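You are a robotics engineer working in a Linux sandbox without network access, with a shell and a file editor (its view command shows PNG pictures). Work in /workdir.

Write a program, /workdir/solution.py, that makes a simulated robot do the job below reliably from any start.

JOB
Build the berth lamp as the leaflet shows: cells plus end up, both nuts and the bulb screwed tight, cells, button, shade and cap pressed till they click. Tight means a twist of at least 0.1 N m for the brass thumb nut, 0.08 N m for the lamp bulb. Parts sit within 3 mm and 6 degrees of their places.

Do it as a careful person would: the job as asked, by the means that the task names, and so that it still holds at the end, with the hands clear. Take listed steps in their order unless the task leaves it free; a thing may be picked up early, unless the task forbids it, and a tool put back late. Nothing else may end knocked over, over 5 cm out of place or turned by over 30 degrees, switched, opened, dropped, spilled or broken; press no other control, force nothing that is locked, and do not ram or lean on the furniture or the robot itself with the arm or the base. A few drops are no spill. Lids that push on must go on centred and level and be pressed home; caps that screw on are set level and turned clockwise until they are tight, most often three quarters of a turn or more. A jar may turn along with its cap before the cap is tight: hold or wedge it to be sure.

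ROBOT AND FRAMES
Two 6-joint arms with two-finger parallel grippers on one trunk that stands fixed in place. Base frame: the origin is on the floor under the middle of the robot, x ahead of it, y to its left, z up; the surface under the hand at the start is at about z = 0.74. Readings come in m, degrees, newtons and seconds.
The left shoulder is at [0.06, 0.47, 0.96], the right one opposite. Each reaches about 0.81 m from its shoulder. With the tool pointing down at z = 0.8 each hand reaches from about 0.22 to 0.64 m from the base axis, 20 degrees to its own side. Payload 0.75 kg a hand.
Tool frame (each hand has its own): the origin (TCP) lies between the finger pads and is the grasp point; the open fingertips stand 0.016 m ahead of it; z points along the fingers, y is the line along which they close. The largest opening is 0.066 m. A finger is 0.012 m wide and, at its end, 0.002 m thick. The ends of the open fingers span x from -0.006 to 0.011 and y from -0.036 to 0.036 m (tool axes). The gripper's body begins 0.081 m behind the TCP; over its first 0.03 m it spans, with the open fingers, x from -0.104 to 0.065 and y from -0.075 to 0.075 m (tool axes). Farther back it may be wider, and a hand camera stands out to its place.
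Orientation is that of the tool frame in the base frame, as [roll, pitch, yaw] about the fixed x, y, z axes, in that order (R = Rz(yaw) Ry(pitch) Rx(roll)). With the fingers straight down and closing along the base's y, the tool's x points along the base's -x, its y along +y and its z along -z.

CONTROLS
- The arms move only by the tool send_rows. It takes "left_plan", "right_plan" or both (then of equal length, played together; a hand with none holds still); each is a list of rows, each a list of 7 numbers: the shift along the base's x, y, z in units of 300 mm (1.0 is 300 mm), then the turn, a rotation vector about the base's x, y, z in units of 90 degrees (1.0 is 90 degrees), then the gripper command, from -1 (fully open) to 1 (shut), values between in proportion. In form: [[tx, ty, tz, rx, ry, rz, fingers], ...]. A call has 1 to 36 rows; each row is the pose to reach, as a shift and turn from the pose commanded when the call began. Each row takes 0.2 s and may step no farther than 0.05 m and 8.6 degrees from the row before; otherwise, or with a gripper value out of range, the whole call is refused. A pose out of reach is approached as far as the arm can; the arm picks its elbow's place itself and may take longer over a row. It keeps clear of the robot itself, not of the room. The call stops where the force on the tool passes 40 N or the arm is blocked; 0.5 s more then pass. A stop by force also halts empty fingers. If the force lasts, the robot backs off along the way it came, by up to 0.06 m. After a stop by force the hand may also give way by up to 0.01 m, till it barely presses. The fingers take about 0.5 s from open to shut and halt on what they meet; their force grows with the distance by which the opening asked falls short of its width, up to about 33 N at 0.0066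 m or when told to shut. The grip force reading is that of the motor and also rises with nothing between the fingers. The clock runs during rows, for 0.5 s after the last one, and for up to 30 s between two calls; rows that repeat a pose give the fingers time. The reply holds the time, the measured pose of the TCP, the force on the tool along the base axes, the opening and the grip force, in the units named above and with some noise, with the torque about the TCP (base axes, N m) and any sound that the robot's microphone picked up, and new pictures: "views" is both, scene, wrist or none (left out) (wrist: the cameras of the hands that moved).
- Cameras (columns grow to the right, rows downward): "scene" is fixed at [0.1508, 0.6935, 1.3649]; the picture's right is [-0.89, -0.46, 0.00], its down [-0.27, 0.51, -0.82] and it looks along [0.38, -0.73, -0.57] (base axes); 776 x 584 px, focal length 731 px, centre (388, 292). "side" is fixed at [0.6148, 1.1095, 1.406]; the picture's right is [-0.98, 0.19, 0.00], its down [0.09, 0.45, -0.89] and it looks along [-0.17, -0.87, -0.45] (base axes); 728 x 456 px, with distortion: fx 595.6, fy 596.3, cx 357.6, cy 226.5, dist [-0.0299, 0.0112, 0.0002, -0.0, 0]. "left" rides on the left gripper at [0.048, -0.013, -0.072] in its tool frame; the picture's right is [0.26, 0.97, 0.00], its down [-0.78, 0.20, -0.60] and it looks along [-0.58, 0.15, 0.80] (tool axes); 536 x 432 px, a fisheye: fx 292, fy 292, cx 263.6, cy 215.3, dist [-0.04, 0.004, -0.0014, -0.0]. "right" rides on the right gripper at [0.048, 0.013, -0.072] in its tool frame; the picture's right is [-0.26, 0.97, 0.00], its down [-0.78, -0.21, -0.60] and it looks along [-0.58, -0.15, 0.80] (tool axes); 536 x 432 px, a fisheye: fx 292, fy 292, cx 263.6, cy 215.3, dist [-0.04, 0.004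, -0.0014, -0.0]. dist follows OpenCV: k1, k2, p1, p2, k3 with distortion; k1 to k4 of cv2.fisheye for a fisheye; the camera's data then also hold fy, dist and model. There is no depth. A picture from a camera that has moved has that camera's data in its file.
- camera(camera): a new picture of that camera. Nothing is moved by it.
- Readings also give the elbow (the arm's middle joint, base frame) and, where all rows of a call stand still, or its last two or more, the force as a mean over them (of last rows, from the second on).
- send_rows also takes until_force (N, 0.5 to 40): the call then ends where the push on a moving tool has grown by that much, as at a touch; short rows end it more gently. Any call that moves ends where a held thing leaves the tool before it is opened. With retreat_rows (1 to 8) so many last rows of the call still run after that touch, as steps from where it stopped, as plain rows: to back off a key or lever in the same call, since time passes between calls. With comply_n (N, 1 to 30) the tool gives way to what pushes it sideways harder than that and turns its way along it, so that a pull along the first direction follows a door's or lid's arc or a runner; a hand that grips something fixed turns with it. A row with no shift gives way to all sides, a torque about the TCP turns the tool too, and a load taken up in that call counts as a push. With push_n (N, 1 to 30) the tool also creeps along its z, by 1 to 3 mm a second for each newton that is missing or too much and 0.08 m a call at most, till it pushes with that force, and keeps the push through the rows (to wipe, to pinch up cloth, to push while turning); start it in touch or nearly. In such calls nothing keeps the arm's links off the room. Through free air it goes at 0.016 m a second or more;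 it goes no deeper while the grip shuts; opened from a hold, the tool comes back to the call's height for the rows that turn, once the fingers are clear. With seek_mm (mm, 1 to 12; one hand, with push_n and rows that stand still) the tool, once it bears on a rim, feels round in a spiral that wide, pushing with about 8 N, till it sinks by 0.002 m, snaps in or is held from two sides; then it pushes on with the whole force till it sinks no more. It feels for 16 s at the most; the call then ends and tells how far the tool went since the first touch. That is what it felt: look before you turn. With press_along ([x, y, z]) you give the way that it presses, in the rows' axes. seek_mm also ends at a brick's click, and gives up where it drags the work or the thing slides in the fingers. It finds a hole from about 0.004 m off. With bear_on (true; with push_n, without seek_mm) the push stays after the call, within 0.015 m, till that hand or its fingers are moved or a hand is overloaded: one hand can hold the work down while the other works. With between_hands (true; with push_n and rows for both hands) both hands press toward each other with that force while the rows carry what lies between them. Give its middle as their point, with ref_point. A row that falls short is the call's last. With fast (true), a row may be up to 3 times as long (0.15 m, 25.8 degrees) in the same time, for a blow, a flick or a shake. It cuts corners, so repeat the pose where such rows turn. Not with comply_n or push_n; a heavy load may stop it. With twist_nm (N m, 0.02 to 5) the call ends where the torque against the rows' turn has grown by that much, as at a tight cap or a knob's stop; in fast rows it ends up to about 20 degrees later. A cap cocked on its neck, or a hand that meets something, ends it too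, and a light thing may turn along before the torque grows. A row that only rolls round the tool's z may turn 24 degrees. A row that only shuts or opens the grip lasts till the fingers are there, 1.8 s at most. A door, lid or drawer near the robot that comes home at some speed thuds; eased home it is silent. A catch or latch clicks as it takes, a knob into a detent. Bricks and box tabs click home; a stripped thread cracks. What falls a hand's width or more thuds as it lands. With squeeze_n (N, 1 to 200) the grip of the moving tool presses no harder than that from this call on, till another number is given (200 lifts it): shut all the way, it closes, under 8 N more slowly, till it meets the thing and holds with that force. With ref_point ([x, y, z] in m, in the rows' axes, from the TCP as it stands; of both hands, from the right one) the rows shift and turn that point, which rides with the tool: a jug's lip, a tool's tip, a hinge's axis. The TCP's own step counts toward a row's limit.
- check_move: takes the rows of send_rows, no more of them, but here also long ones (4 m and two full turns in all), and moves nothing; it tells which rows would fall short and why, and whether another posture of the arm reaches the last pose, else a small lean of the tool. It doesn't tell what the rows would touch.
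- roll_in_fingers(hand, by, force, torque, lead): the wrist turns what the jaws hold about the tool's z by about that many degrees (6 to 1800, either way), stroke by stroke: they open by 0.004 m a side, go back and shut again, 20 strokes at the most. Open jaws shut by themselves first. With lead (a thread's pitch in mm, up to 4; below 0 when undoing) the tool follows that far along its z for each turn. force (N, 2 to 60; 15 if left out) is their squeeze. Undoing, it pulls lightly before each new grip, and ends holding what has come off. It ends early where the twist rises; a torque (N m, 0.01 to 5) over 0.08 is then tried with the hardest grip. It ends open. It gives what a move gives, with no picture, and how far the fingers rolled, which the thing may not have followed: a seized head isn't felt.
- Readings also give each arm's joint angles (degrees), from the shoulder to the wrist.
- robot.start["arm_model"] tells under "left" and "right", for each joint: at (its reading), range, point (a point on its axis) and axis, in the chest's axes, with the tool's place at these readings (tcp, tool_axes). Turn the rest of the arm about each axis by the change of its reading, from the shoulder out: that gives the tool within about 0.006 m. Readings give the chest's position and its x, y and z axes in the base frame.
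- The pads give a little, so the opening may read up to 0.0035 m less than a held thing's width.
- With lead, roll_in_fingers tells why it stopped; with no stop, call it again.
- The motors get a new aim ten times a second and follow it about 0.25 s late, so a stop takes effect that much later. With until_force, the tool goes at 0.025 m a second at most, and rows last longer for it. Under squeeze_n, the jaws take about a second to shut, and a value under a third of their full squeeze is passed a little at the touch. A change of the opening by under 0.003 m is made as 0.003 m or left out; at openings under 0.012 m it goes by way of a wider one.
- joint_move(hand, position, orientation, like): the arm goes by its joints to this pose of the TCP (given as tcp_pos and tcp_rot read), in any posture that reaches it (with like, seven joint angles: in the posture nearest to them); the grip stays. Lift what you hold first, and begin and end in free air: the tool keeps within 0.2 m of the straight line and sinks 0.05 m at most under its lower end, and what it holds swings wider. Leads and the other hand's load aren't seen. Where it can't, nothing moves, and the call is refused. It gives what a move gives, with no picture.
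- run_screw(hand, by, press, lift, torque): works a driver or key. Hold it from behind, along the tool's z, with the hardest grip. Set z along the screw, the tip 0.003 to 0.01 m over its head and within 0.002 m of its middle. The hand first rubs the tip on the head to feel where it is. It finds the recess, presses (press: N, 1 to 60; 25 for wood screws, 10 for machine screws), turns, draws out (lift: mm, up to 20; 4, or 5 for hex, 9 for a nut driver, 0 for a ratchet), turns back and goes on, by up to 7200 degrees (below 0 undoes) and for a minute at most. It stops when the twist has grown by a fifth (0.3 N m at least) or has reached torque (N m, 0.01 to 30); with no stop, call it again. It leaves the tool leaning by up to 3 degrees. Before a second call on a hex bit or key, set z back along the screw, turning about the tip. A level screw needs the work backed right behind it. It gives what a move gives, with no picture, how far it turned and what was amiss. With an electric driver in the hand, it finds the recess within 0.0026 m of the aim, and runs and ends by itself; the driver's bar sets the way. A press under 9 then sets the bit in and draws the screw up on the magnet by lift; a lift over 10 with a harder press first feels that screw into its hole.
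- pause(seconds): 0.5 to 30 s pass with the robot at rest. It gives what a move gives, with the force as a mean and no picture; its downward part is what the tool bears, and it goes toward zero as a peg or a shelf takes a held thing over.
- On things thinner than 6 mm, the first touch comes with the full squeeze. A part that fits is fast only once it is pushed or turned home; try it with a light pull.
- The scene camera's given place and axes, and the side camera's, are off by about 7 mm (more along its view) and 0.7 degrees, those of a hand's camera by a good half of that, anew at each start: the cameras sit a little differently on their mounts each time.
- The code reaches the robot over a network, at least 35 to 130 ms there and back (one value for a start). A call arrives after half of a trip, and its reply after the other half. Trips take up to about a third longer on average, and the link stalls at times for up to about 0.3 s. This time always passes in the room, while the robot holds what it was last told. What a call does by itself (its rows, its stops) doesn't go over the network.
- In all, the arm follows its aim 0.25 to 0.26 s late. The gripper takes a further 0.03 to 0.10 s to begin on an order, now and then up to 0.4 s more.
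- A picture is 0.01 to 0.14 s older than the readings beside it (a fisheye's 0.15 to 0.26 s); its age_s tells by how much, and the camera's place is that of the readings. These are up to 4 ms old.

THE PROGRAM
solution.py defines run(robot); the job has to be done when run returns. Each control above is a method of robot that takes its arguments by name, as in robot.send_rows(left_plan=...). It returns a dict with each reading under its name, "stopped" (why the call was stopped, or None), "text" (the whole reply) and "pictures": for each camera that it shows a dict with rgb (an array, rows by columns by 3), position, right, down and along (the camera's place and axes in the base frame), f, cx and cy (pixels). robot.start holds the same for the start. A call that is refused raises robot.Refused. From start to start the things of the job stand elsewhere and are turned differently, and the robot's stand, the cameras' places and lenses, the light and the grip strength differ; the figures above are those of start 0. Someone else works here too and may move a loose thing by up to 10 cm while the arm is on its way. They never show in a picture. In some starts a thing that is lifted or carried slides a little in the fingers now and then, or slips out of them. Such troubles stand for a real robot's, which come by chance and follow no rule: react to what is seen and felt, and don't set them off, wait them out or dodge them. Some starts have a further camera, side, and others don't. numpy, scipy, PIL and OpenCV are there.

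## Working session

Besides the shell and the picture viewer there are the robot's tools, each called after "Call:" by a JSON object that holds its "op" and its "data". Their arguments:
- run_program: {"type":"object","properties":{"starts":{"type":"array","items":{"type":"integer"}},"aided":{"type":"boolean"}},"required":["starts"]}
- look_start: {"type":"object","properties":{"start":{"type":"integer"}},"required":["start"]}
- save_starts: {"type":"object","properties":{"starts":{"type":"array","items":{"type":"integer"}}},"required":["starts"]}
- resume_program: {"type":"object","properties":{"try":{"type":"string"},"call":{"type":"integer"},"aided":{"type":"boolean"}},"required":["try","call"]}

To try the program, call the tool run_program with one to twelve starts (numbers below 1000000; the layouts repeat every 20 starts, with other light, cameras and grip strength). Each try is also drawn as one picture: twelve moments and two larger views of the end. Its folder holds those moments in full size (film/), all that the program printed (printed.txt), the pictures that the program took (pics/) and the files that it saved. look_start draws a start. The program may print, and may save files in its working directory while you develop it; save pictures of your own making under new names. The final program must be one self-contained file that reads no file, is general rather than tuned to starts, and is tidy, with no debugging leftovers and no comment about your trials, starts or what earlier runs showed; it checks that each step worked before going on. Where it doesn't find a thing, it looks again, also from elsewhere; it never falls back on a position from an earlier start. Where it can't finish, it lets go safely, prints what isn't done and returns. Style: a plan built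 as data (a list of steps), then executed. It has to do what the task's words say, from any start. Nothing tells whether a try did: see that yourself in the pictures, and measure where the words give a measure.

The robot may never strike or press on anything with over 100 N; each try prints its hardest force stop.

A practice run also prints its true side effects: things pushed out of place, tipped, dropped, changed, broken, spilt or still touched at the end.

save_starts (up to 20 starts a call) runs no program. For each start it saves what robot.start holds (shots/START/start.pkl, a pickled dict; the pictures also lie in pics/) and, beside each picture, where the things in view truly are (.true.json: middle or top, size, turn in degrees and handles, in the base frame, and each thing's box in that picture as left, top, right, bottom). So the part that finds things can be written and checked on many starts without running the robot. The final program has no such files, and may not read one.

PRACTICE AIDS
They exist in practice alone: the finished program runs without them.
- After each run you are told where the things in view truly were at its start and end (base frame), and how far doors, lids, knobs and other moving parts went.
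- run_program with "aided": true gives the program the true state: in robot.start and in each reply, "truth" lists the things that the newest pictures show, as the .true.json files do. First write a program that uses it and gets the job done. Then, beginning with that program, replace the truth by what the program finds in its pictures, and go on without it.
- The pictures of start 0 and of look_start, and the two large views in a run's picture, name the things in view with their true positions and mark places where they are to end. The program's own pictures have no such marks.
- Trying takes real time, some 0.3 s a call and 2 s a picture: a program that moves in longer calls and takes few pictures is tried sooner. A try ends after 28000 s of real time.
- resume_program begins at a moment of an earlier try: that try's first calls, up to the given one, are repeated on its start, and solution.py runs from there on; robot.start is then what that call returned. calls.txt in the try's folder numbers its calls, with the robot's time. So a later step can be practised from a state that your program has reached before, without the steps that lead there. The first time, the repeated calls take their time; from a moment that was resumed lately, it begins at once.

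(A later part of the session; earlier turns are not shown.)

```bash
cd /workdir; cat src/b_models.py src/e_bench.py
```

```text
# ---------------------------------------------------------------- models (mm)

TABLE_Z, BOARD_Z = 0.740, 0.752
TABLE = [block(640, 1100, -30, -12, MAT, (-180, 0)), *[block(110, 290, -30, -12, MAT, (195, y)) for y in (-405, 405)]]
RACK_HOLES = [(-80, 124), (-80, 160), (-80, 196)]
RING = (-80, -125)
BOARD_SIZE = np.array([0.25, 0.6])
BOARD_MODEL = [block(250, 600, -12, -0.4, WOOD), block(238.8, 589, -1, 0, GREY),
         block(26, 100, 0, 14, WOOD, RACK_HOLES[1], [rod(7.6, 3, 14, WOOD, hole) for hole in RACK_HOLES]),
         rod(15, 0, 13.5, WOOD, RING, [rod(7.5, 1, 13.5, WOOD, RING)])]

WELLS = [(26, 0), (0, 0), (-26, 0)]
POSTS = [(0, 40), (0, -40)]
PIN = (-77, 0)
FOOT_MODEL = [Lathe([(59, 0), (61.8, 2.5), (61.8, 16.8), (60.8, 18)], BLUE),
        rod(60.8, 18, 23.2, BLUE, bores=[rod(56.7, 18.05, 23.2, BLUE)]), rod(56.71, 17, 18.06, BLUE),
        block(36.5, 35, 0, 15.8, BLUE, (-73.25, 0)), rod(2.1, 15.8, 28, DARK, PIN),
        block(72, 20, 18, 26.2, DARK, bores=[rod(7.15, 18.2, 26.2, HOLE, well) for well in WELLS]),
        *[rod(4.66, 18, 58.8, BRASS, post) for post in POSTS], *[rod(2.5, 58.8, 72, BRASS, post) for post in POSTS]]

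PLATE_MODEL = [prism([(a * x, b * y) for x, y in ((12, 48), (38, 12)) for a in (-1, 1) for b in (-1, 1)], 0, 2.8, GREEN,
               [rod(3.1, 0, 2.8, HOLE, post) for post in POSTS]),
         rod(10.45, 2.8, 16.9, WHITE, bores=[rod(7.1, 4, 16.9, HOLE)])]
CELL_MODEL = [rod(6.95, 0, 0.5, STEEL), rod(6.95, 0.5, 37.6, GREEN), rod(6.95, 37.6, 48.4, WHITE), rod(2.7, 48.4, 50.2, STEEL)]
NUT_MODEL = [rod(7.4, 0, 3.6, BRASS, bores=[rod(2.6, 0, 3.6, HOLE)]),
             Lathe([(7.6, 3.6), (8.8, 5), (8.8, 24)], BRASS, bores=[rod(2.6, 3.6, 24, HOLE)])]
BULB_MODEL = [rod(6.45, 0, 15, STEEL), Lathe([(6.7, 15), (12.5, 21.3), (12.5, 44.5), (8.6, 52.8)], CREAM)]
BUTTON_MODEL = [rod(9.6, 0, 16, DARK)]
SHADE_MODEL = [Lathe([(56, 0), (56, 81.5), (50.3, 95.6), (36.6, 105.7), (21, 110)], WHITE),
         rod(21, 110, 126, WHITE, bores=[rod(17.8, 111, 126, HOLE)])]
CAP_MODEL = [Lathe([(24.9, 0), (24.9, 15.2), (15, 19), (1, 21)], BLUE)]


def finger(sign):
    """A finger with its inner edge at y = 0: the wedge, and the knuckle that hides things from the camera."""
    wedge = [(-1.3, 0.08, 16.3), (8.8, 0.08, 16.3), (-1.3, 1.43, 16.3), (8.8, 1.43, 16.3),
             (15.4, 3.44, -18.7), (15.4, 18.3, -18.7), (-26.2, 6.9, -54.7), (-26.2, 16, -54.7)]
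    side = [(15, -17), (22, -21), (29, -27), (33, -37), (31, -47), (27, -81), (-24, -81), (-24, -55)]
    knuckle = [(x, y, z) for x, z in side for y in (0.096 * (16 - max(z, -55)), 27)]
    return [Hull([(x, sign * y, z) for x, y, z in corners], colour)
            for corners, colour in ((wedge, DARK), (knuckle, ANY))]


TIP = np.array([3.5, 0, 16.3]) * MM
FINGERS = {sign: finger(sign) for sign in (1, -1)}


def fingers(gap):
    return [solid.moved(sign * gap / 2 * EY) for sign in FINGERS for solid in FINGERS[sign]]


PALM = [block(50, 150, -110, -81, ANY), block(70, 76, -215, -110, ANY),
        Hull([(x, y, z) for x, z in ((25, -95), (40, -72), (58, -72), (65, -85), (50, -110)) for y in (-26, 26)], ANY),
        Hull([(x, y, z) for x, z in ((-25, -110), (-62, -79), (-104, -95), (-96, -125), (-55, -135))
              for y in (-22, 22)], ANY)]

PLATFORM = [block(400, 1400, 0, 835, ANY)]
SURROUNDINGS = [Hull([(x, y, z) for x, z in ((160, -12), (335, 255), (400, -12)) for y in (-310, 310)], ANY),
                Hull([(x, y, z) for x, y0, z in ((5, 420, -12), (70, 385, -12), (230, 385, -12), (60, 440, 135),
                                                 (200, 440, 135)) for y in (y0, 600)], ANY),
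                block(160, 200, -12, 70, ANY, (100, -510))]


class Kind:
    """A sort of part: its model, the material that gives it away, and how strongly that does so as a rule.

    A round part looks the same when turned about its axis; one that tumbles may lie on its side or its top.
    It is gripped across its width, at one of the heights and with the fingertips one of the depths beyond (mm).
    """

    def __init__(self, name, solids, colour, vivid, width=0, heights=(), depths=(), is_round=True, tumbles=False):
        self.name, self.solids, self.colour, self.vivid = name, solids, colour, vivid
        self.width, self.heights, self.depths = width * MM, np.array(heights) * MM, np.array(depths) * MM
        self.is_round, self.tumbles = is_round, tumbles
        self.skin = skin(solids, max(solid.reach for solid in solids) / 4)
        self.height = self.skin[:, 2].max()
        self.middle = EZ * (self.skin[:, 2].min() + self.height) / 2
        self.reach = np.linalg.norm(self.skin - self.middle, axis=1).max()

    def attitudes(self, count):
        """The ways in which it may rest, at count headings."""
        headings = about(2, np.arange(count) * 2 * np.pi / count)
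        upright = [np.eye(3)] if self.is_round else list(headings)
        return upright + ([about(1, np.pi), *(headings @ about(1, np.pi / 2))] if self.tumbles else [])

    def resting(self, attitude, x, y, floor):
        """Its pose with its middle above x, y and its lowest point on a floor."""
        offset = attitude @ self.middle
        return pose([x - offset[0], y - offset[1], floor - (self.skin @ attitude[2]).min()], attitude)


BOARD = Kind('parts board', BOARD_MODEL, GREY, 2.0, is_round=False)
FOOT = Kind('lamp foot', FOOT_MODEL, BLUE, 2.0, 20.8, is_round=False)
PLATE = Kind('contact plate', PLATE_MODEL, GREEN, 1.9, 20.9, [11], [5, 3], is_round=False)
CAP = Kind('shade cap', CAP_MODEL, BLUE, 2.2, 49.8, [9], [5, 3])
SHADE = Kind('lamp shade', SHADE_MODEL, WHITE, 0.8, 42, [120], [5])
BULB = Kind('lamp bulb', BULB_MODEL, CREAM, 1.8, 25, [36], [8, 5], tumbles=True)
CELL = Kind('cell', CELL_MODEL, GREEN, 1.5, 13.9, [42, 34, 25], [7, 4.5, 3], tumbles=True)
BUTTON = Kind('button', BUTTON_MODEL, DARK, 1.5, 19.4, [10], [5, 3], tumbles=True)
NUT = Kind('thumb nut', NUT_MODEL, BRASS, 2.1, 17.6, [16, 12], [7, 4], tumbles=True)
STOCK = [FOOT, PLATE, CAP, SHADE, BULB, CELL, CELL, CELL, BUTTON, NUT, NUT]


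# ---------------------------------------------------------------- what is where

LENIENCE = 0.45


def sliding(shift, angle):
    """The covariance of a thing that can only slide and turn on a level top."""
    return spread([shift, shift, 0.05], [0.03, 0.03, angle])


class Part(Body):
    def __init__(self, kind, at):
        super().__init__(kind.solids, at)
        self.kind, self.seen_from = kind, np.inf

    def move_to(self, T):
        """Takes a new pose; of those that look the same, the nearest."""
        spins = 360 if self.kind.is_round else 2 if self.kind is PLATE else 1
        self.pose = max(T @ pose(rotation=about(2, np.arange(spins) * 2 * np.pi / spins)),
                        key=lambda twin: np.sum(twin[:3, :3] * self.pose[:3, :3]))

    @property
    def middle(self):
        return apply(self.pose, self.kind.middle)

    @property
    def tilt(self):
        return angle_between(self.pose[:3, 2], EZ)


class Evidence:
    """How much better each pixel of a view suits each material than what the known bodies would show there."""

    PITCH = 4

    def __init__(self, view, bodies):
        self.view, self.bodies = view, bodies
        columns, rows = -(-view.size // self.PITCH)
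        pixels = np.mgrid[:rows, :columns][::-1].reshape(2, -1).T * self.PITCH + (self.PITCH - 1) / 2
        expected = np.where(view.shows(pixels), view.cast(bodies, pixels)[1], ANY)
        self.usual = np.zeros(view.codes.shape, np.float32)
        for colour in np.unique(expected):
            near = cv2.dilate(self.spread_out(expected == colour), np.ones((5, 5)))
            np.maximum(self.usual, near * ODDS[colour][view.codes], out=self.usual)
        self.unknown = self.spread_out(expected == ANY)

    def spread_out(self, flags):
        """A picture of full size from a flag for each sampled pixel."""
        width, height = self.view.size
        flags = np.uint8(flags).reshape(-(-height // self.PITCH), -1)
        return flags.repeat(self.PITCH, 0).repeat(self.PITCH, 1)[:height, :width]

    def weigh(self, pixels, colours):
        x, y = (np.clip(np.rint(pixels[..., k]), 0, self.view.size[k] - 1).astype(int) for k in (0, 1))
        odds = (ODDS[colours, self.view.codes[y, x]] + 0.25) / (self.usual[y, x] + 0.12)
        return np.where(self.unknown[y, x], 0, np.log(odds))

    def blobs(self, kind):
        """The middles of unexplained patches that have the kind's colour and about its size, the likeliest first."""
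        odd = np.uint8(ODDS[kind.colour][self.view.codes] > np.maximum(self.usual + 0.2, 0.4))
        odd = cv2.morphologyEx(cv2.morphologyEx(odd, cv2.MORPH_CLOSE, np.ones((3, 3))), cv2.MORPH_OPEN, np.ones((2, 2)))
        _, _, stats, middles = cv2.connectedComponentsWithStats(odd)
        places = self.view.on_level(middles[1:], TABLE_Z + kind.middle[2] / 2 + 6 * MM)
        radius = self.view.focal[0] * kind.reach / np.linalg.norm(places - self.view.eye, axis=1)
        size = stats[1:, cv2.CC_STAT_AREA] / radius ** 2
        order = np.argsort(np.abs(np.log(size / 1.5)))
        return [middles[1 + k] for k in order if 0.12 < size[k] < 9 and stats[1 + k, cv2.CC_STAT_AREA] > 12]

    def patch(self, part):
        """Evenly spread pixels that the part would cover, its materials there, the pixels' pitch and the share in view."""
        radius = 1.2 * self.view.focal[0] * part.kind.reach / norm(part.middle - self.view.eye)
        pixels = self.view.project(part.middle) + np.mgrid[-16:17, -16:17].reshape(2, -1).T * radius / 16
        depth, colours = cast([part], self.view.eye, self.view.rays(pixels))[:2]
        covered = np.isfinite(depth)
        seen = covered & self.view.shows(pixels)
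        seen[seen] = depth[seen] < self.view.cast(self.bodies, pixels[seen])[0] + 2 * MM
        return pixels[seen], colours[seen], radius / 16, seen.sum() / max(covered.sum(), 1)

    def support(self, part):
        """The evidence for the part: its sum, its mean against the usual one, and the share of the part in view."""
        pixels, colours, pitch, share = self.patch(part)
        total = self.weigh(pixels, colours).sum()
        return total * pitch ** 2, total / max(len(pixels), 1) / part.kind.vivid, share

    def slide(self, part):
        """Shifts the part along the table to where the evidence for it is greatest, and gives that evidence."""
        pixels, colours, pitch, _ = self.patch(part)
        shifts = np.mgrid[-7:8, -7:8].reshape(2, -1).T * pitch
        totals = self.weigh(pixels + shifts[:, None], colours).sum(1) - 0.01 * np.linalg.norm(shifts, axis=1)
        place = self.view.on_level(self.view.project(part.middle) + shifts[totals.argmax()], part.middle[2])
        part.pose = shifted(part.pose, place - part.middle)
        return totals.max() * pitch ** 2


class Bench:
    """The arms, and all that is known of the things on the table."""

    def __init__(self, robot):
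        self.robot = robot
        self.arms = [Arm(robot, side) for side in ('left', 'right')]
        self.table, self.platform = Body(TABLE, pose([0.55, 0, BOARD_Z])), Body(PLATFORM, pose())
        self.board, self.parts, self.built, self.foot_doubt = None, [], [], sliding(3, 3)

    def all_of(self, kind):
        return [part for part in self.parts if part.kind is kind]

    @property
    def foot(self):
        return next(iter(self.all_of(FOOT)), None)

    def ground(self):
        return [self.table, self.platform] + ([self.board] if self.board else [])

    def hand(self, arm):
        return Body(PALM + fingers(arm.gap), arm.tool)

    def others(self, arm, *apart):
        """What an arm's camera may see, apart from these bodies and what the arm holds."""
        hands = [self.hand(other) for other in self.arms if other is not arm]
        return [body for body in self.ground() + self.parts + hands if body not in apart and body is not arm.held]

    def floor(self, points):
        """The height of the table or the board under points."""
        on_board = (np.abs(apply(inverse(self.board.pose), points)[..., :2]) < BOARD_SIZE / 2).all(-1)
        return np.where(on_board, BOARD_Z, TABLE_Z)

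    def near_edge(self, part):
        return np.ptp(self.floor(apply(part.pose, part.kind.skin * 1.2))) > 0

    def settled(self, part):
        """The part sunk as low as tipping it a little lets it, as when it leans on the board's edge."""
        angles = np.arange(-24, 25, 3) * DEG
        tips = (about(0, angles)[:, None] @ about(1, angles)).reshape(-1, 3, 3) @ part.pose[:3, :3]
        points = (part.kind.skin - part.kind.middle) @ np.swapaxes(tips, 1, 2)
        heights = (self.floor(part.middle + points) - points[..., 2]).max(1)
        middle = np.r_[part.middle[:2], heights.min()]
        return Part(part.kind, pose(middle, tips[heights.argmin()]) @ pose(-part.kind.middle))

    def build_in(self, part, at):
        """From now on the part is one body with the foot, at this place on it."""
        self.parts.remove(part)
        self.built.append(part.kind)
        self.foot.solids = self.foot.solids + [solid.moved(at) for solid in part.solids]

    def picture(self, arm):
        view = View(self.robot.camera(camera=arm.side)['pictures'][arm.side], arm.grey)
        from_camera = inverse(arm.calibration.mount())
        view.pose, view.doubt = arm.calibration.expect(arm.q)
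        view.arm, view.riders = arm, [Body(fingers(arm.gap), from_camera)]
        if arm.held:
            view.riders.append(Body(arm.held.solids, from_camera @ arm.in_hand))
        view.rebalance(self.others(arm))
        arm.grey = view.grey
        return view

    def find_mount(self, arm):
        """Finds where the hand's camera truly sits, by the fingers at two openings in its pictures."""
        mount, covariance = arm.calibration.mount(), spread(4, 0.35)
        for gap in (0.02, FULL_GAP):
            arm.open(gap)
            view = self.picture(arm)
            view.pose, view.riders = mount, []
            fit = Fit([view], [Body(fingers(arm.gap), pose())], {view: covariance}).roughly(2000).finely()
            mount, covariance = view.pose, fit.covariance(view) + spread(0.3, 0.02)
        arm.calibration = Calibration(arm.chain, mount, covariance)

    def register(self, view):
        """Corrects the view's pose, its arm and the foot by the board and the foot in the picture."""
        arm, foot = view.arm, self.foot
        free = {view: view.doubt, self.board: sliding(0.01, 0.001)}
        if foot:
            free[foot] = self.foot_doubt + sliding(0.2, 0.2)
        bodies = list(free)[1:]
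        fit = Fit([view], bodies, free, self.others(arm, *bodies))
        if max(np.trace(doubt[:3, :3]) for doubt in free.values()) > (3 * MM) ** 2:
            fit.roughly()
        if fit.finely(lenience=LENIENCE).hits.sum() < 25 or fit.share < 0.2:
            fit.undo()
            return fit
        arm.calibration.learn(view.pose, fit.covariance(view))
        if foot:
            self.foot_doubt = fit.covariance(foot)
        if arm.held:
            arm.held.pose = arm.tool @ arm.in_hand
        return fit

    def look(self, arm):
        view = self.picture(arm)
        self.register(view)
        return view

    def refit(self, part, views, *apart):
        """Fits a resting part to these views; one that leans is less sure of its height and its tilt."""
        rise, lean = (3, 6) if abs(np.sin(2 * part.tilt)) > 0.07 else (0.5, 1)
        shift = max(2, part.kind.reach / MM / 10)
        fit = Fit(views, [part], {part: spread([shift, shift, rise], [lean, lean, 6])},
                  self.others(views[-1].arm, part, *apart), spacing=3.0)
        return (fit.roughly(300) if shift > 4 else fit).finely((5, 3, 2, 2))

    def confirm(self, part, view):
        """Fits a resting part anew, if the view shows it about where it was."""
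        twin = Part(part.kind, part.pose)
        edges = self.refit(twin, [view], part).share
        mean = Evidence(view, self.others(view.arm, part)).support(twin)[1]
        if edges > 0.3 and mean > 0.4:
            part.move_to(twin.pose)
        return edges > 0.3 and mean > 0.4

    def fit_load(self, view, shift, angle):
        """Finds how the part sits in the fingers, between which it may have slid (mm) and swung (degrees)."""
        arm, part = view.arm, view.arm.held
        tool, riders, view.riders = arm.tool, view.riders, view.riders[:1]
        doubt = spread([shift, 0.5, shift], [1.5, angle, 1.5], tool[:3, :3])
        fit = Fit([view], [part], {part: hinged(doubt, part.place - apply(tool, TIP))}, self.others(arm), spacing=3.0)
        (fit.roughly() if shift > 2 else fit).finely((5, 3, 2, 2), LENIENCE)
        if fit.share < 0.5:
            fit.undo()
        arm.in_hand, view.riders = inverse(tool) @ part.pose, riders
        return fit

    def guesses(self, kind, view, pixel):
        """The ways in which a part of this kind may rest behind a pixel."""
        for attitude, floor in itertools.product(kind.attitudes(18), (TABLE_Z, BOARD_Z)):
            middle = view.on_level(pixel, apply(kind.resting(attitude, 0, 0, floor), kind.middle)[2])
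            if floor in self.floor(middle + kind.reach / 3 * np.array([EX, EY, -EX, -EY])):
                yield Part(kind, kind.resting(attitude, *middle[:2], floor))

    def racked(self, view, pixel):
        """The ways in which a cell may stand in the rack behind a pixel."""
        for hole, k in itertools.product(RACK_HOLES, range(9)):
            at = pose(np.array([*hole, 10]) * MM, turn(heading(k * np.pi / 4) * (k > 0) * 14 * DEG))
            cell = Part(CELL, self.board.pose @ at @ pose(-7 * MM * EZ))
            if norm(view.on_level(pixel, cell.middle[2]) - cell.middle) < 0.025:
                yield cell

    def identify(self, kind, evidence, pixel, *known):
        """The part of this kind that best explains the surroundings of a pixel, if any does."""
        view = evidence.view
        parts = sorted(self.guesses(kind, view, pixel), key=lambda part: -evidence.slide(part))[:6]
        for part in [part for part in parts[:3] if self.near_edge(part)]:
            for _ in range(2):
                part = self.settled(part)
                evidence.slide(part)
            parts.append(part)
        if kind is CELL:
            parts += sorted(self.racked(view, pixel), key=lambda part: -evidence.support(part)[0])[:3]
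        best, most = None, 0
        for part in parts + [Part(kind, part.pose) for part in known]:
            edges = self.refit(part, [view], *known).share
            total, mean, share = evidence.support(part)
            part.seen_from, part.merit = norm(part.middle - view.eye), min(mean, 1.1) * edges
            if mean > 0.55 and share > 0.5 and part.merit > 0.27 and total * (0.2 + edges) > most:
                best, most = part, total * (0.2 + edges)
        if best and kind is BUTTON and self.is_reversed(best, view, *known):
            best.pose = best.pose @ pose(BUTTON.height * EZ, about(0, np.pi))
        return best

    def is_reversed(self, button, view, known=None):
        """Whether a fitted button points the wrong way, by the dark hole in its underside or else by what was known."""
        shows_top = (view.eye - button.middle) @ button.pose[:3, 2] > 0
        ring = about(2, np.arange(16) * np.pi / 8) @ EX * MM
        points = np.multiply.outer([1, 2, 5, 6.5], ring) + shows_top * BUTTON.height * EZ
        x, y = np.moveaxis(view.project(apply(button.pose, points)).astype(np.float32), -1, 0)
        middle, around = cv2.remap(view.image, x, y, cv2.INTER_LINEAR).reshape(2, -1).mean(1)
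        if known and 0.7 < middle / around < 0.9:
            return button.pose[:3, 2] @ known.pose[:3, 2] < 0
        return shows_top == (middle < 0.8 * around)

    def loose(self):
        return [part for part in self.parts if all(part is not arm.held for arm in self.arms)]

    def missing(self):
        return [kind for k, kind in enumerate(STOCK) if STOCK[:k].count(kind) >= len(self.all_of(kind)) + self.built.count(kind)]

    def check_known(self, view):
        """Identifies anew the loose parts that a view shows changed, or from nearer by; forgets those that are gone."""
        for part in self.loose():
            distance = norm(part.middle - view.eye)
            if part.kind is FOOT or distance > 0.4 or not view.shows(view.project(part.middle)):
                continue
            evidence = Evidence(view, self.others(view.arm, part))
            _, mean, share = evidence.support(part)
            if share > 0.7 and (mean < 0.5 or distance < 0.7 * part.seen_from):
                found = self.identify(part.kind, evidence, view.project(part.middle), part)
                if found:
                    part.move_to(found.pose)
                    part.seen_from = distance
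                elif mean < 0.3 and share > 0.85:
                    self.parts.remove(part)

    def find_missing(self, view):
        evidence = None
        for kind in self.missing():
            evidence = evidence or Evidence(view, self.others(view.arm))
            found = [self.identify(kind, evidence, pixel) for pixel in evidence.blobs(kind)[:5]]
            found = [part for part in found if part and part.middle[0] > 0.2]
            if found:
                self.parts.append(max(found, key=lambda part: part.merit))
                evidence = None

    def find_board(self, view):
        """Finds the board as the oblong that holds the most grey and has the most of the table's green around it."""
        pitch = 5 * MM
        places = np.moveaxis(np.mgrid[0.2:1:pitch, -0.7:0.7:pitch, BOARD_Z:1], 0, -1)[:, :, 0]
        pixels = view.project(places)
        view.rebalance([self.table])
        greyness = view.shows(pixels) * (view.suits(pixels, GREY) - view.suits(pixels, MAT))
        inside, around = (cv2.boxFilter(greyness, -1, np.int32(size[::-1] / pitch), normalize=False)
                          for size in (BOARD_SIZE, BOARD_SIZE + 0.04))
        board = Part(BOARD, pose(places.reshape(-1, 3)[(2 * inside - around).argmax()]))
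        self.table.pose = board.pose
        view.rebalance([self.table, board])
        fit = Fit([view], [board], {view: spread(7, 0.7), board: sliding(12, 2)}, [self.table]).roughly(2000).finely()
        self.table.pose = board.pose
        self.board = board if fit.share > 0.2 else None
        return fit
```

```bash
cd /workdir; cat src/c_view.py src/f_plan.py
```

```text
# ---------------------------------------------------------------- pictures

def colour_features(rgb):
    """Red and blue against green, and brightness against the board's grey, all as logarithms."""
    logs = np.log(np.maximum(rgb, 0) + 0.06)
    return np.stack([logs[..., 0] - logs[..., 1], logs[..., 2] - logs[..., 1], logs.max(-1)], -1)


def palette_table():
    """How well each of 64 by 64 by 64 white-balanced colours suits each material, and then its absence (0 to 1)."""
    levels = (np.arange(64, dtype=np.float32) / 44) ** 2
    features = colour_features(np.stack(np.meshgrid(levels, levels, levels, indexing='ij'), -1).reshape(-1, 3))
    odds = np.zeros((ANY + 1, len(features)), np.float32)
    for colour, middle, scatter in PALETTE:
        away = (((features - np.float32(middle)) / np.float32(scatter)) ** 2).sum(1)
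        np.maximum(odds[colour], 1 / (1 + (away / 7) ** 3), out=odds[colour])
    odds[ANY] = 1
    return np.vstack([odds, 1 - odds])


ODDS, ALL_BUT = palette_table(), ANY + 1


class View:
    """One picture with its lens and the camera's pose."""

    def __init__(self, picture, grey=None):
        self.rgb = np.asarray(picture['rgb'], np.float32)
        self.size = np.array(self.rgb.shape[1::-1])
        self.focal = np.array([picture['f'], picture.get('fy', picture['f'])])
        self.middle = np.array([picture['cx'], picture['cy']])
        self.fisheye = picture.get('model') == 'fisheye'
        self.bend = np.asarray(picture.get('dist', [0, 0]), float)[:4 if self.fisheye else 2]
        axes = np.array([picture['right'], picture['down'], picture['along']]).T
        self.pose = pose(picture['position'], Rotation.from_matrix(axes).as_matrix())
        self.riders = []
        self.balance(np.array([1, 1.03, 1]) * (135 if self.fisheye else 112) if grey is None else grey)

    def balance(self, grey):
        self.grey = np.asarray(grey, np.float32)
        self.image = cv2.GaussianBlur(self.rgb, (0, 0), 0.6) / self.grey
        levels = np.minimum(np.sqrt(self.image) * 44 + 0.5, 63).astype(np.int32)
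        self.codes = levels[..., 0] << 12 | levels[..., 1] << 6 | levels[..., 2]

    def grid(self, pitch):
        pixels = np.mgrid[pitch // 2:self.size[0]:pitch, pitch // 2:self.size[1]:pitch].reshape(2, -1).T
        return pixels[self.shows(pixels)]

    def rebalance(self, bodies):
        """Sets the white balance by where the board's top and the table should show."""
        pixels = self.grid(14)
        colours = self.cast(bodies, pixels)[1]
        greys = self.rgb[pixels[:, 1], pixels[:, 0]] / np.where((colours == MAT)[:, None], MAT_TO_GREY, 1) + 1
        away = np.abs(colour_features(greys / self.grey) * [1, 1, 0.25]).max(1)
        usable = np.isin(colours, (GREY, MAT)) & (away < 0.15)
        if usable.sum() > 20:
            greys = greys[usable]
            self.balance(np.median(greys / greys[:, 1:2], 0) * np.median(greys[:, 1]))

    @property
    def eye(self):
        return self.pose[:3, 3]

    def stretch(self, r):
        return 1 + sum(k * r ** (2 * i + 2) for i, k in enumerate(self.bend))

    def project(self, points):
        local = apply(inverse(self.pose), points)
        off = np.hypot(local[..., 0], local[..., 1]) + 1e-12
        angle = np.minimum(np.arctan2(off, local[..., 2]), 1.4 if self.fisheye else 1.0)
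        r = angle if self.fisheye else np.tan(angle)
        return local[..., :2] * (r * self.stretch(r) / off)[..., None] * self.focal + self.middle

    def rays(self, pixels):
        flat = (np.asarray(pixels, float) - self.middle) / self.focal
        r = seen = np.linalg.norm(flat, axis=-1, keepdims=True) + 1e-12
        for _ in range(6):
            r = seen / self.stretch(r)
        angle = r if self.fisheye else np.arctan(r)
        return np.concatenate([flat / seen * np.sin(angle), np.cos(angle)], -1) @ self.pose[:3, :3].T

    def on_level(self, pixels, z):
        """Where the rays of these pixels pass the height z."""
        rays = self.rays(pixels)
        return self.eye + rays * ((z - self.eye[2]) / np.minimum(rays[..., 2:], -1e-3))

    def shows(self, pixels, margin=3):
        inside = ((pixels >= margin) & (pixels <= self.size - 1 - margin)).all(-1)
        if self.fisheye:
            inside &= np.linalg.norm(pixels - self.middle, axis=-1) < 1.05 * self.focal[0] - margin
        return inside

    def suits(self, pixels, colours):
        """How well the picture suits these materials at these pixels."""
        x, y = (np.clip(np.rint(pixels[..., k]), 0, self.size[k] - 1).astype(int) for k in (0, 1))
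        return ODDS[colours, self.codes[y, x]]

    def cast(self, bodies, pixels):
        riders = [Body(rider.solids, self.pose @ rider.pose) for rider in self.riders]
        return cast(list(bodies) + riders, self.eye, self.rays(pixels))


class Outline:
    """The edges of some bodies that a view should show, and the materials on their two sides."""

    SIDE = 1.3

    def __init__(self, view, bodies, others=(), spacing=6.0):
        self.view, self.bodies = view, bodies
        found = []
        for number, body in enumerate(bodies):
            eye = apply(inverse(body.pose), view.eye)
            nearest = max(min(norm(s.centre - eye) for s in body.solids), 0.05)
            p, t, keep, solid = solid_edges(body.solids, eye, max(spacing * nearest / view.focal[0], 1.2 * MM))
            found.append((apply(body.pose, p[keep]), t[keep] @ body.pose[:3, :3].T, np.full(keep.sum(), number),
                          solid[keep]))
        points, tangents, owner, solid = (np.concatenate(column) for column in zip(*found))
        pixels = view.project(points)
        along = view.project(points + 1e-4 * tangents) - pixels
        keep = view.shows(pixels, 4)
        points, pixels, owner, solid = points[keep], pixels[keep], owner[keep], solid[keep]
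        normals = unit(along[keep]) @ np.array([[0, 1], [-1, 0]])
        distance = np.linalg.norm(points - view.eye, axis=1)
        sides = np.concatenate([pixels - self.SIDE * normals, pixels + self.SIDE * normals])
        depth, colour, upward, met, which = (a.reshape(2, -1) for a in view.cast([*bodies, *others], sides))
        behind = depth > distance - 1.5 * MM - 4 * distance / view.focal[0]
        own = (which == solid) & (met == owner)
        seen = own.any(0) & (own | behind).all(0) & behind.any(0) & ~((colour == ANY) & (met >= 0)).any(0)
        colour = np.where(met < 0, ALL_BUT + colour[::-1], colour)
        rise = np.where(colour[0] == colour[1], np.round(upward[1] - upward[0]), 0)
        keep = seen & ((colour[0] != colour[1]) | (rise != 0))
        self.owner, self.normals = owner[keep], normals[keep]
        self.colours, self.rise = colour[:, keep], np.sign(rise[keep])
        self.local = points[keep]
        for number, body in enumerate(bodies):
            self.local[self.owner == number] = apply(inverse(body.pose), self.local[self.owner == number])

    def keep(self, index):
        self.owner, self.normals, self.rise = self.owner[index], self.normals[index], self.rise[index]
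        self.local, self.colours = self.local[index], self.colours[:, index]

    def points(self):
        poses = np.array([body.pose for body in self.bodies])[self.owner]
        return np.einsum('nij,nj->ni', poses[:, :3, :3], self.local) + poses[:, :3, 3]

    def linearise(self, movers):
        """The edge pixels, and how they move (x, y by 6 numbers a mover) as the movers are nudged."""
        points = self.points()
        pixels = self.view.project(points)
        slope = np.stack([self.view.project(points + 1e-5 * axis) - pixels for axis in np.eye(3)], -1) / 1e-5
        rates = np.zeros((len(points), 2, 6 * len(movers)))
        for k, mover in enumerate(movers):
            share = -np.ones(len(points)) if mover is self.view else np.array(
                [body is mover for body in self.bodies], float)[self.owner]
            lever = (points - mover.pose[:3, 3])[:, None]
            rates[:, :, 6 * k:6 * k + 6] = share[:, None, None] * np.concatenate([slope, np.cross(lever, slope)], -1)
        return pixels, rates

    def agreement(self, pixels, side):
        """How well the materials beside these pixels suit the edges."""
        before = self.view.suits(pixels - side * self.normals, self.colours[0])
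        return before * self.view.suits(pixels + side * self.normals, self.colours[1])

    def search(self, pixels, reach, lenience=0.0):
        """Looks across each edge for the step between its materials: its offset and a trust in it.

        A step between other colours gets the share lenience of the trust.
        """
        steps = np.arange(-reach - 2, reach + 2.01, 0.5)
        line = (pixels + steps[:, None, None] * self.normals).astype(np.float32)
        rgb = cv2.remap(self.view.image, line[..., 0], line[..., 1], cv2.INTER_LINEAR, borderMode=cv2.BORDER_REPLICATE)
        change = rgb[5:-3] - rgb[3:-5]
        slope = np.linalg.norm(change, axis=-1)
        contrast = slope / (0.15 + rgb[4:-4].max(-1))
        suits = self.view.suits(line[:-8], self.colours[0]) * self.view.suits(line[8:], self.colours[1])
        suits = np.maximum(suits, lenience) * (change.sum(-1) * self.rise >= 0)
        peak = (slope >= np.roll(slope, 1, 0)) & (slope >= np.roll(slope, -1, 0))
        peak[[0, -1]] = False
        trust = peak * suits * contrast ** 2 / (contrast ** 2 + 0.06 ** 2)
        best = (trust * np.sqrt(contrast) / (1 + (steps[4:-4, None] / reach) ** 2)).argmax(0)
        best, column = np.clip(best, 1, len(slope) - 2), np.arange(len(pixels))
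        a, b, c = (slope[best + k, column] for k in (-1, 0, 1))
        fine = np.clip(0.5 * (a - c) / np.minimum(a - 2 * b + c, -1e-6), -0.5, 0.5)
        return steps[4:-4][best] + 0.5 * fine, trust[best, column]


class Fit:
    """Nudges cameras and bodies till the bodies' edges lie on the pictures' edges.

    free maps each view or body that may move to the covariance of its pose.
    """

    EDGE_NOISE = 1.2

    def __init__(self, views, bodies, free, others=(), spacing=6.0):
        self.views, self.bodies, self.others, self.spacing = views, bodies, others, spacing
        self.movers = list(free)
        self.first = [mover.pose.copy() for mover in self.movers]
        self.prior = np.zeros((6 * len(free),) * 2)
        for k, covariance in enumerate(free.values()):
            self.prior[6 * k:6 * k + 6, 6 * k:6 * k + 6] = covariance + 1e-12 * np.eye(6)
        self.evidence = np.zeros_like(self.prior)
        self.hits, self.edges = np.zeros(len(bodies)), np.zeros(len(bodies))

    def outlines(self):
        outlines = [Outline(view, self.bodies, self.others, self.spacing) for view in self.views]
        return [outline for outline in outlines if len(outline.owner)]

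    def offset(self):
        return np.concatenate([difference(m.pose, T) for m, T in zip(self.movers, self.first)])

    def nudge(self, step):
        for k, mover in enumerate(self.movers):
            mover.pose = nudged(mover.pose, step[6 * k:6 * k + 6])

    def undo(self):
        for mover, T in zip(self.movers, self.first):
            mover.pose = T

    def roughly(self, draws=700, rounds=5):
        """Draws poses from the prior, and again around the best ones, by the materials alone."""
        random = np.random.default_rng(1)
        samples = []
        for outline in self.outlines():
            outline.keep(random.permutation(np.flatnonzero(outline.rise == 0))[:250])
            samples.append((outline, *outline.linearise(self.movers)))
        if not sum(len(pixels) for _, pixels, _ in samples):
            return self
        root = np.linalg.cholesky(self.prior)
        elite = np.zeros((1, len(root)))
        for k in range(rounds):
            width = 1.2 * 0.5 ** k
            trials = elite[random.integers(len(elite), size=draws)] + width * random.normal(size=(draws, len(root)))
            trials = np.vstack([elite, trials])
            score = -0.3 * (trials ** 2).sum(1)
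            for outline, pixels, rates in samples:
                moved = pixels + np.einsum('nij,mj->mni', rates @ root, trials, optimize=True)
                score += sum(outline.agreement(moved, side).sum(1) for side in (2, 2 + 8 * width / 1.2))
            elite = trials[np.argsort(-score)[:12]]
        self.nudge(root @ elite[0])
        return self

    def finely(self, reaches=(8, 5, 3, 2), lenience=0.0):
        for k, reach in enumerate(reaches):
            if k % 2 == 0 or k == len(reaches) - 1:
                outlines = self.outlines()
            found = []
            for outline in outlines:
                pixels, rates = outline.linearise(self.movers)
                found.append((np.einsum('ni,nij->nj', outline.normals, rates),
                              *outline.search(pixels, reach, lenience), outline.owner))
            if not found:
                return self
            rows, offsets, trust, owner = map(np.concatenate, zip(*found))
            step, information = np.zeros(len(self.prior)), np.linalg.inv(self.prior)
            for scale in np.geomspace(reach, max(0.22 * reach, 0.5), 6):
                weight = trust / (1 + ((offsets - rows @ step) / scale) ** 2) ** 2
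                self.evidence = (rows.T * weight) @ rows / self.EDGE_NOISE ** 2
                pull = (rows.T * weight) @ offsets / self.EDGE_NOISE ** 2 - information @ self.offset()
                step = np.linalg.solve(self.evidence + information, pull)
            self.nudge(step)
        good = (trust > 0.25) & (np.abs(offsets - rows @ step) < 1.0)
        self.hits = np.bincount(owner, good, len(self.bodies))
        self.edges = np.bincount(owner, minlength=len(self.bodies))
        return self

    @property
    def share(self):
        """The share of the edges that the pictures confirm."""
        return self.hits.sum() / max(self.edges.sum(), 10)

    def covariance(self, mover):
        k = 6 * self.movers.index(mover)
        return np.linalg.inv(self.evidence + np.linalg.inv(self.prior))[k:k + 6, k:k + 6]


# ---------------------------------------------------------------- room to move

FINGER_SKIN = {sign: np.vstack([solids[0].skin(9 * MM), solids[1].skin(30 * MM)]) for sign, solids in FINGERS.items()}
PALM_SKIN = skin(PALM, 24 * MM)
AMPLE = 0.02


def hand_pose(point, yaw=0.0, lean=0.0, toward=0.0):
    """The tool pointing down with its camera at azimuth yaw + 180, then leaning its fingers toward an azimuth."""
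    return pose(point, about(2, toward) @ about(1, -lean) @ about(2, yaw - toward) @ about(1, np.pi))


def hand_skin(gap):
    """Points on the hand, and the margin that each should keep: the farther from the fingertips, the more."""
    points = np.vstack([*(FINGER_SKIN[sign] + sign * gap / 2 * EY for sign in FINGER_SKIN), PALM_SKIN])
    return points, 0.05 * (TIP[2] - points[:, 2])


def room(poses, points, margins, obstacles):
    """For each pose, how far these points stay from the obstacles beyond their margins, up to AMPLE.

    The obstacles are bodies, each with the distance that is to be kept from it on top of that.
    """
    placed = (poses[:, None, :3, :3] @ points[..., None])[..., 0] + poses[:, None, :3, 3]
    least = np.full(placed.shape[:2], AMPLE)
    for body, berth in obstacles:
        distance = body.distance(placed.reshape(-1, 3), AMPLE + berth + margins.max()).reshape(least.shape)
        least = np.minimum(least, distance - margins - berth)
    return least.min(1)


def crowding(clearance):
    """A cost that grows as the room shrinks, and steeply once it is used up."""
    return np.exp(-np.maximum(clearance, 0) / (2 * MM)) + (np.minimum(clearance, 0) / (0.7 * MM)) ** 2


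def lean_of(poses):
    return np.arccos(np.clip(-poses[..., 2, 2], -1, 1))


class Choice:
    """Tool poses in an array with a cost each. The room around one is reckoned only when it would be the best."""

    def __init__(self, arm, poses, costs, clearance):
        self.poses, self.clearance = poses, clearance
        self.costs = costs + strain(arm.posture(poses)) + strain(arm.posture(shifted(poses, 0.04 * EZ))) / 2
        self.costs[lean_of(poses) > 62 * DEG] = np.inf
        self.checked = ~np.isfinite(self.costs)

    def check(self, row):
        """Adds the crowding to the cheapest unchecked poses of a row; False if its best pose was checked already."""
        if self.checked[row, self.costs[row].argmin()]:
            return False
        columns = np.argsort(np.where(self.checked[row], np.inf, self.costs[row]))[:8]
        columns = columns[~self.checked[row, columns]]
        self.costs[row, columns] += crowding(self.clearance(row, self.poses[row, columns]))
        self.checked[row, columns] = True
        return True

    def best(self, row):
        return self.poses[row, self.costs[row].argmin()]


def cheapest(*choices):
    """The row whose best poses cost least together, and that cost."""
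    while True:
        totals = sum(choice.costs.min(1) for choice in choices)
        row = totals.argmin()
        if not any(choice.check(row) for choice in choices):
            return row, totals[row]


class Grip:
    """A way to hold a part: the tool's pose in the part's frame."""

    def __init__(self, at, width, cost):
        self.pose, self.width, self.cost = at, width, cost
        self.opening = min(width + 10 * MM, FULL_GAP)


def grips_of(kind, most_slant=175):
    """Grips across a part, at slants to its axis up to the given one; a small part may also be taken by its ends."""
    grips = []
    for (i, height), (j, depth) in itertools.product(enumerate(kind.heights), enumerate(kind.depths)):
        for slant in np.arange(-most_slant, most_slant + 1, 5) * DEG:
            middle = TIP if slant else TIP - 2 * MM * EX
            at = pose(height * EZ, about(1, np.pi + slant)) @ pose(depth * EZ - middle)
            grips.append(Grip(at, kind.width, 0.3 * i + 0.3 * j))
    if kind in (CELL, NUT, BUTTON) and most_slant >= 90:
        for sign in (1, -1):
            at = pose(kind.middle, about(0, sign * np.pi / 2)) @ pose(3.5 * MM * EZ - TIP)
            grips.append(Grip(at, kind.height, 1.0))
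    return grips


def spun(T, count=24):
    """The pose turned about its own z in even steps, beginning with its x as upright as can be."""
    up = T[2, :3] if abs(T[2, 2]) < 0.9 else EX
    return T @ pose(rotation=about(2, azimuth(up) + np.arange(count) * 2 * np.pi / count))


class Mover(Bench):
    """Plans the hands' poses and the ways between them."""

    def obstacles(self, arm, *apart):
        berths = {self.table: 0.3 * MM, self.board: 0.3 * MM, self.platform: 0.012}
        found = [(body, berths.get(body, 1.5 * MM if body in self.parts else 0.025)) for body in self.others(arm, *apart)]
        return found + ([(Body(SURROUNDINGS, self.board.pose), 0)] if self.board else [])

    def clearance(self, arm, poses, gap, *apart, rise=0.0):
        """The room that the hand has at these poses, and on its way up from them."""
        obstacles = self.obstacles(arm, *apart)
        steps = np.arange(0, rise + 1e-6, 0.015)
        return np.min([room(shifted(poses, step * EZ), *hand_skin(gap), obstacles) for step in steps], 0)

    def park(self, arm):
        if not arm.parked:
            self.move(arm, hand_pose([0.28, 0.42 * arm.outward, 1.0]))
            arm.parked = True

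    def travel(self, arm, T):
        """Goes to a pose, with the other arm out of the way."""
        self.park(next(other for other in self.arms if other is not arm))
        arm.parked = False
        self.move(arm, T)

    def move(self, arm, T):
        """Goes straight up till there is room, across by the joints as high as it takes, and straight down to a pose."""
        points, margins = hand_skin(arm.gap)
        if arm.held:
            points = np.vstack([points, apply(arm.in_hand, arm.held.kind.skin)])
            margins = np.r_[margins, np.zeros(len(arm.held.kind.skin))]
        obstacles = self.obstacles(arm)
        space = lambda postures: np.minimum(room(arm.calibration.tool(postures), points, margins, obstacles), 0.015)

        def way_up(start):
            postures = arm.posture(shifted(start, np.arange(12)[:, None] * 0.01 * EZ))
            return postures[:1 + np.argmax(space(postures) - np.isinf(strain(postures)))]

        arm.regain_aim()
        up, down, ways = way_up(arm.tool), way_up(T)[::-1], []
        for rise in np.array([0, 4, 8, 14, 22, 32]) * DEG:
            corners, way = [up[-1], up[-1] - rise * LIFT, down[0] - rise * LIFT, down[0]], [up[-1]]
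            for a, b in zip(corners, corners[1:]):
                count = int(np.ceil(np.abs((b - a) / [3.5, 3, 4, 7, 7, 7.5]).max() / DEG))
                way += [a + (b - a) * k / count for k in range(1, count + 1)] + [b] * int(rise > 0)
            least = space(np.linspace(way[:-1], way[1:], 4, endpoint=False).reshape(-1, 6)).min() if way[1:] else AMPLE
            ways.append((least, way))
            if least > space(np.array([up[-1], down[0]])).min() - 3 * MM:
                break
        arm.follow([*up[1:], *max(ways, key=lambda way: way[0])[1], *down[:-1], down[-1]])

    def viewpoint(self, arm, point, spot, along=None, lowest=0.0):
        """A pose that has a point at a spot of the tool's frame, seen aslant from above and, if given, along a line."""
        angles = np.arange(0, 360, 20) * DEG
        yaw, lean, toward = (a.ravel() for a in np.meshgrid(angles, np.array([0, 15, 30, 42]) * DEG, angles))
        poses = hand_pose(point, yaw, lean, toward) @ pose(-np.asarray(spot, float))
        sight = unit(point - (poses @ arm.calibration.mount())[:, :3, 3])
        costs = (8 * (sight[:, 2] + 0.85)) ** 2 + lean + np.where(poses[:, 2, 3] < lowest, np.inf, 0)
        costs += 0.2 * np.abs(arm.posture(poses) - arm.q).max(1) - 0.3 * sight @ unit((self.board.place - point) * [1, 1, 0])
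        if along is not None:
            costs += 6 * (sight @ np.cross(EZ, along)) ** 2
        choice = Choice(arm, poses[None], costs[None], lambda _, some: self.clearance(arm, some, FULL_GAP) - 0.01)
        if cheapest(choice)[1] > 30:
            raise Failed(f'the {arm.side} hand has no room to look from')
        return choice.best(0)

    def plan_move(self, arm, part, grips, goals, costs=0.0):
        """The best grip to take a part to one of these poses: its cost, the grip, and the tool's pose to take it."""
        holds = np.array([grip.pose for grip in grips])[:, None]
        spins = spun(part.pose)
        takes = spins @ holds
        clearance = lambda row, poses: self.clearance(arm, poses, grips[row].opening, part, rise=0.03)
        take_costs = np.array([[grip.cost] for grip in grips]) + lean_of(takes) ** 2 + (takes[..., 2, 1] / 0.25) ** 2
        if part.kind.is_round:
            puts = goals @ holds
        else:
            puts = goals @ (inverse(part.pose) @ takes).reshape(-1, 1, 4, 4)
            takes, take_costs, grips = takes.reshape(-1, 1, 4, 4), take_costs.reshape(-1, 1), np.repeat(grips, len(spins))
        take = Choice(arm, takes, take_costs, clearance)
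        put = Choice(arm, puts, costs + lean_of(puts) ** 2 + (puts[..., 2, 1] / 0.25) ** 2, clearance)
        row, cost = cheapest(take, put)
        return cost, grips[row], take.best(row)

    def plan_put(self, arm, goals, costs=0.0):
        """The best of these poses for the part in hand, and its cost."""
        puts = (goals @ inverse(arm.in_hand))[None]
        put = Choice(arm, puts, costs + lean_of(puts) ** 2 + (puts[..., 2, 1] / 0.25) ** 2,
                     lambda _, poses: self.clearance(arm, poses, arm.gap + 10 * MM, rise=0.03))
        return cheapest(put)[1], put.best(0) @ arm.in_hand
```

```bash
cd /workdir; sed -n 1,140p src/a_geom.py; ls tools exp runs; cat tools/txt.py tools/track.py; cat tools/fake_hooks.py
```

```text
"""Builds the berth lamp with two arms, guided by pictures and by touch.

Every part has a solid model. Fitting the models' edges to the pictures tells where the
parts are, and also where the hands truly are, which the motors report only roughly.
"""
import copy
import itertools

import cv2
import numpy as np
from scipy.linalg import block_diag
from scipy.spatial import ConvexHull
from scipy.spatial.transform import Rotation

MM = 0.001
DEG = np.pi / 180
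EX, EY, EZ = np.eye(3)


# ---------------------------------------------------------------- poses

def unit(v):
    v = np.asarray(v, float)
    return v / (np.linalg.norm(v, axis=-1, keepdims=True) + 1e-12)


def norm(v):
    return float(np.linalg.norm(v))


def turn(vector):
    return cv2.Rodrigues(np.asarray(vector, float))[0]


def turn_vector(matrix):
    sine = (matrix - matrix.T)[[2, 0, 1], [1, 2, 0]] / 2
    cosine = (np.trace(matrix) - 1) / 2
    if cosine < -0.9:
        return Rotation.from_matrix(matrix).as_rotvec()
    return sine * (np.arctan2(norm(sine), cosine) / (norm(sine) + 1e-30))


def turn_onto(a, b):
    """The least turn that takes direction a to direction b."""
    a, b = unit(a), unit(b)
    axis = np.cross(a, b)
    if norm(axis) < 1e-9 and a @ b < 0:
        axis = 1e-9 * unit(np.cross(a, EX if abs(a[0]) < 0.9 else EY))
    return turn(axis / max(norm(axis), 1e-15) * np.arctan2(norm(axis), a @ b))


def angle_between(a, b):
    return float(np.arccos(np.clip(unit(a) @ unit(b), -1, 1)))


def wrap(angle):
    return (angle + np.pi) % (2 * np.pi) - np.pi


def heading(angle):
    return np.array([np.cos(angle), np.sin(angle), 0.0])


def azimuth(v):
    return float(np.arctan2(v[1], v[0]))


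def about(axis, angles):
    """Turns about a coordinate axis (0, 1 or 2) by each of these angles."""
    i, j = (axis + 1) % 3, (axis + 2) % 3
    R = np.zeros(np.shape(angles) + (3, 3))
    R[..., axis, axis] = 1
    R[..., i, i] = R[..., j, j] = np.cos(angles)
    R[..., j, i] = np.sin(angles)
    R[..., i, j] = -np.sin(angles)
    return R


def pose(position=(0, 0, 0), rotation=np.eye(3)):
    T = np.zeros(np.broadcast_shapes(np.shape(position)[:-1], rotation.shape[:-2]) + (4, 4))
    T[..., :3, :3], T[..., :3, 3], T[..., 3, 3] = rotation, position, 1
    return T


def inverse(T):
    return np.linalg.inv(T)


def apply(T, points):
    return np.asarray(points, float) @ T[:3, :3].T + T[:3, 3]


def shifted(T, by):
    return pose(T[..., :3, 3] + by, T[..., :3, :3])


def nudged(T, step):
    """T after a shift and a turn about its own origin, both in the parent's axes."""
    T = np.array(T)
    T[..., :3, :3] = turn(step[3:]) @ T[..., :3, :3]
    T[..., :3, 3] += step[:3]
    return T


def difference(A, B):
    """The step that nudges B into A."""
    return np.r_[A[:3, 3] - B[:3, 3], turn_vector(A[:3, :3] @ B[:3, :3].T)]


def spread(shift, angle, axes=np.eye(3)):
    """A pose's covariance from its scatter in mm and degrees (one number, or one for each of the axes)."""
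    root = block_diag(axes * shift * MM, axes * angle * DEG)
    return root @ root.T


def hinged(covariance, lever):
    """The covariance of a pose whose origin lies by lever from the point that this covariance is for."""
    carry = np.eye(6)
    carry[:3, 3:] = np.cross(np.eye(3), lever).T
    return carry @ covariance @ carry.T


# ---------------------------------------------------------------- solids

GREY, MAT, WOOD, BLUE, GREEN, WHITE, CREAM, BRASS, DARK, STEEL, HOLE, ANY = range(12)


def slab_span(origin, direction, low, high):
    d = np.where(np.abs(direction) < 1e-12, 1e-12, direction)
    a, b = (low - origin) / d, (high - origin) / d
    return np.minimum(a, b), np.maximum(a, b)


class Solid:
    def moved(self, by):
        twin = copy.copy(self)
        twin.at, twin.centre, twin.bores = self.at + by, self.centre + by, [bore.moved(by) for bore in self.bores]
        return twin


exp:
e10.py
e2.py
e3.py
e4.py
e5.py
e6.py
e7.py
e8.py
e9.py

runs:
002_start11
003_start1
004_start1
005_start0
005_start9
006_start0
006_start1
006_start2
006_start3
007_start0
007_start1
008_start0
008_start1
008_start2
009_start11
009_start2
009_start23
009_start24
009_start25
009_start26
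009_start33
009_start8
010_start11
010_start2
010_start23
010_start24
010_start25
010_start8
011_start0
011_start1
011_start2
011_start3
012_start0
012_start1
012_start2
013_start0
013_start1
013_start2

tools:
an1.py
an10.py
an11.py
an12.py
an13.py
an14.py
an2.py
an3.py
an4.py
an5.py
an6.py
an7.py
an8.py
an9.py
build.sh
bundle.py
closeups.py
crop.py
det.py
det0.py
det1.py
dev.py
fake.py
fake_hooks.py
fits.py
kin0.py
lib.py
mont.py
nut2.py
ortho.py
pal.py
pal1.py
pal2.py
pal3.py
pal4.py
relook.py
score.sh
shape.py
t1.py
track.py
txt.py
import pickle,sys,re
L={e['n']:e for e in pickle.load(open(sys.argv[1]+'/log.pkl','rb'))}
for n in sys.argv[2:]:
    e=L[int(n)]; a={k:(v if 'plan' not in k else len(v)) for k,v in e['args'].items()}
    t=[l for l in e.get('text','').split('\n') if not re.match(r'(left_|right_|chest|time_s)',l)]
    print(n,e['call'],a,'|',' / '.join(t)[:700], {k:v for k,v in e.items() if not re.match(r'(left_|right_|chest|time_s|text|call|args|n$)',k)})
# track.py run name... : how the true things moved from look to look
exec(open('/workdir/tools/lib.py').read())
K=load(sys.argv[1]+'/looks.pkl'); ns=sorted(K); last={}
for a,b in zip(ns,ns[1:]):
    for name in sys.argv[2:]:
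        t=sorted((tuple(np.round(np.array(t['centre'])*1000).astype(int).tolist()),t['yaw'] if name in('foot','plate') else 0,t['tilt']) for t in K[b][2] if name in t['name'])
        if t and t!=last.get(name): print(a,name,t); last[name]=t
def _release(s,A,p):
    if p.seat is not None: return
    if p.kind is FOOT:
        p.pose=pose([*p.place[:2],s.floor(p.place)],about(2,azimuth(p.pose[:3,0]))); return
    R=p.pose[:3,:3]; t=p.tilt; z=R[:,2]
    goal=EZ if t<.6 else -EZ if t>2.5 else unit(z*[1,1,0])
    if norm((p.middle-s.foot.place)[:2])<.09: p.seat=1; return
    p.pose=p.kind.resting(turn_onto(z,goal)@R,*p.middle[:2],s.floor(p.middle))
def _contact(s,A):
    if A.part is s.foot:
        T=A.true.tool(A.q); A.hold=inverse(T)@pose(apply(T,TIP)-22.6*MM*EZ)
HOOKS.update(release=_release,contact=_contact)
SEAT={'cell':8.6,'contact plate':58.8,'thumb nut':61.6,'lamp bulb':63,'button':17,'lamp shade':18,'shade cap':128}
def _contact(s,A):
    p=A.part
    if p is s.foot:
        T=A.true.tool(A.q); A.hold=inverse(T)@pose(apply(T,TIP)-22.6*MM*EZ)
    elif p is not None:
        for _ in range(3):
            T=A.true.tool(A.q); l=apply(inverse(s.foot.pose),(T@A.hold)[:3,3]); d=SEAT[p.kind.name]*MM-l[2]
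            if norm(l[:2])<.08 and d>0:
                A.q=A.q+np.linalg.solve(A.chain.rates(A.q),np.r_[-.5*(l[:2]-min(SITES,key=lambda c:norm(c-l[:2]))),d,0,0,0])
                if d>.009 and not getattr(p,'clicked',0): p.clicked=1; s.sounds.append('snap')
HOOKS.update(contact=_contact)
SITES=np.array([*WELLS,*POSTS,PIN])*MM
def _roll(s,hand,by,**k):
    A=s.arms[hand]; p=A.part; A.part=None; A.gap+=.008; A.want=1-2*A.gap/FULL_GAP
    if p is not None: p.seat=1
    return s.reply(text='the twist rose')
HOOKS.update(roll=_roll)
```

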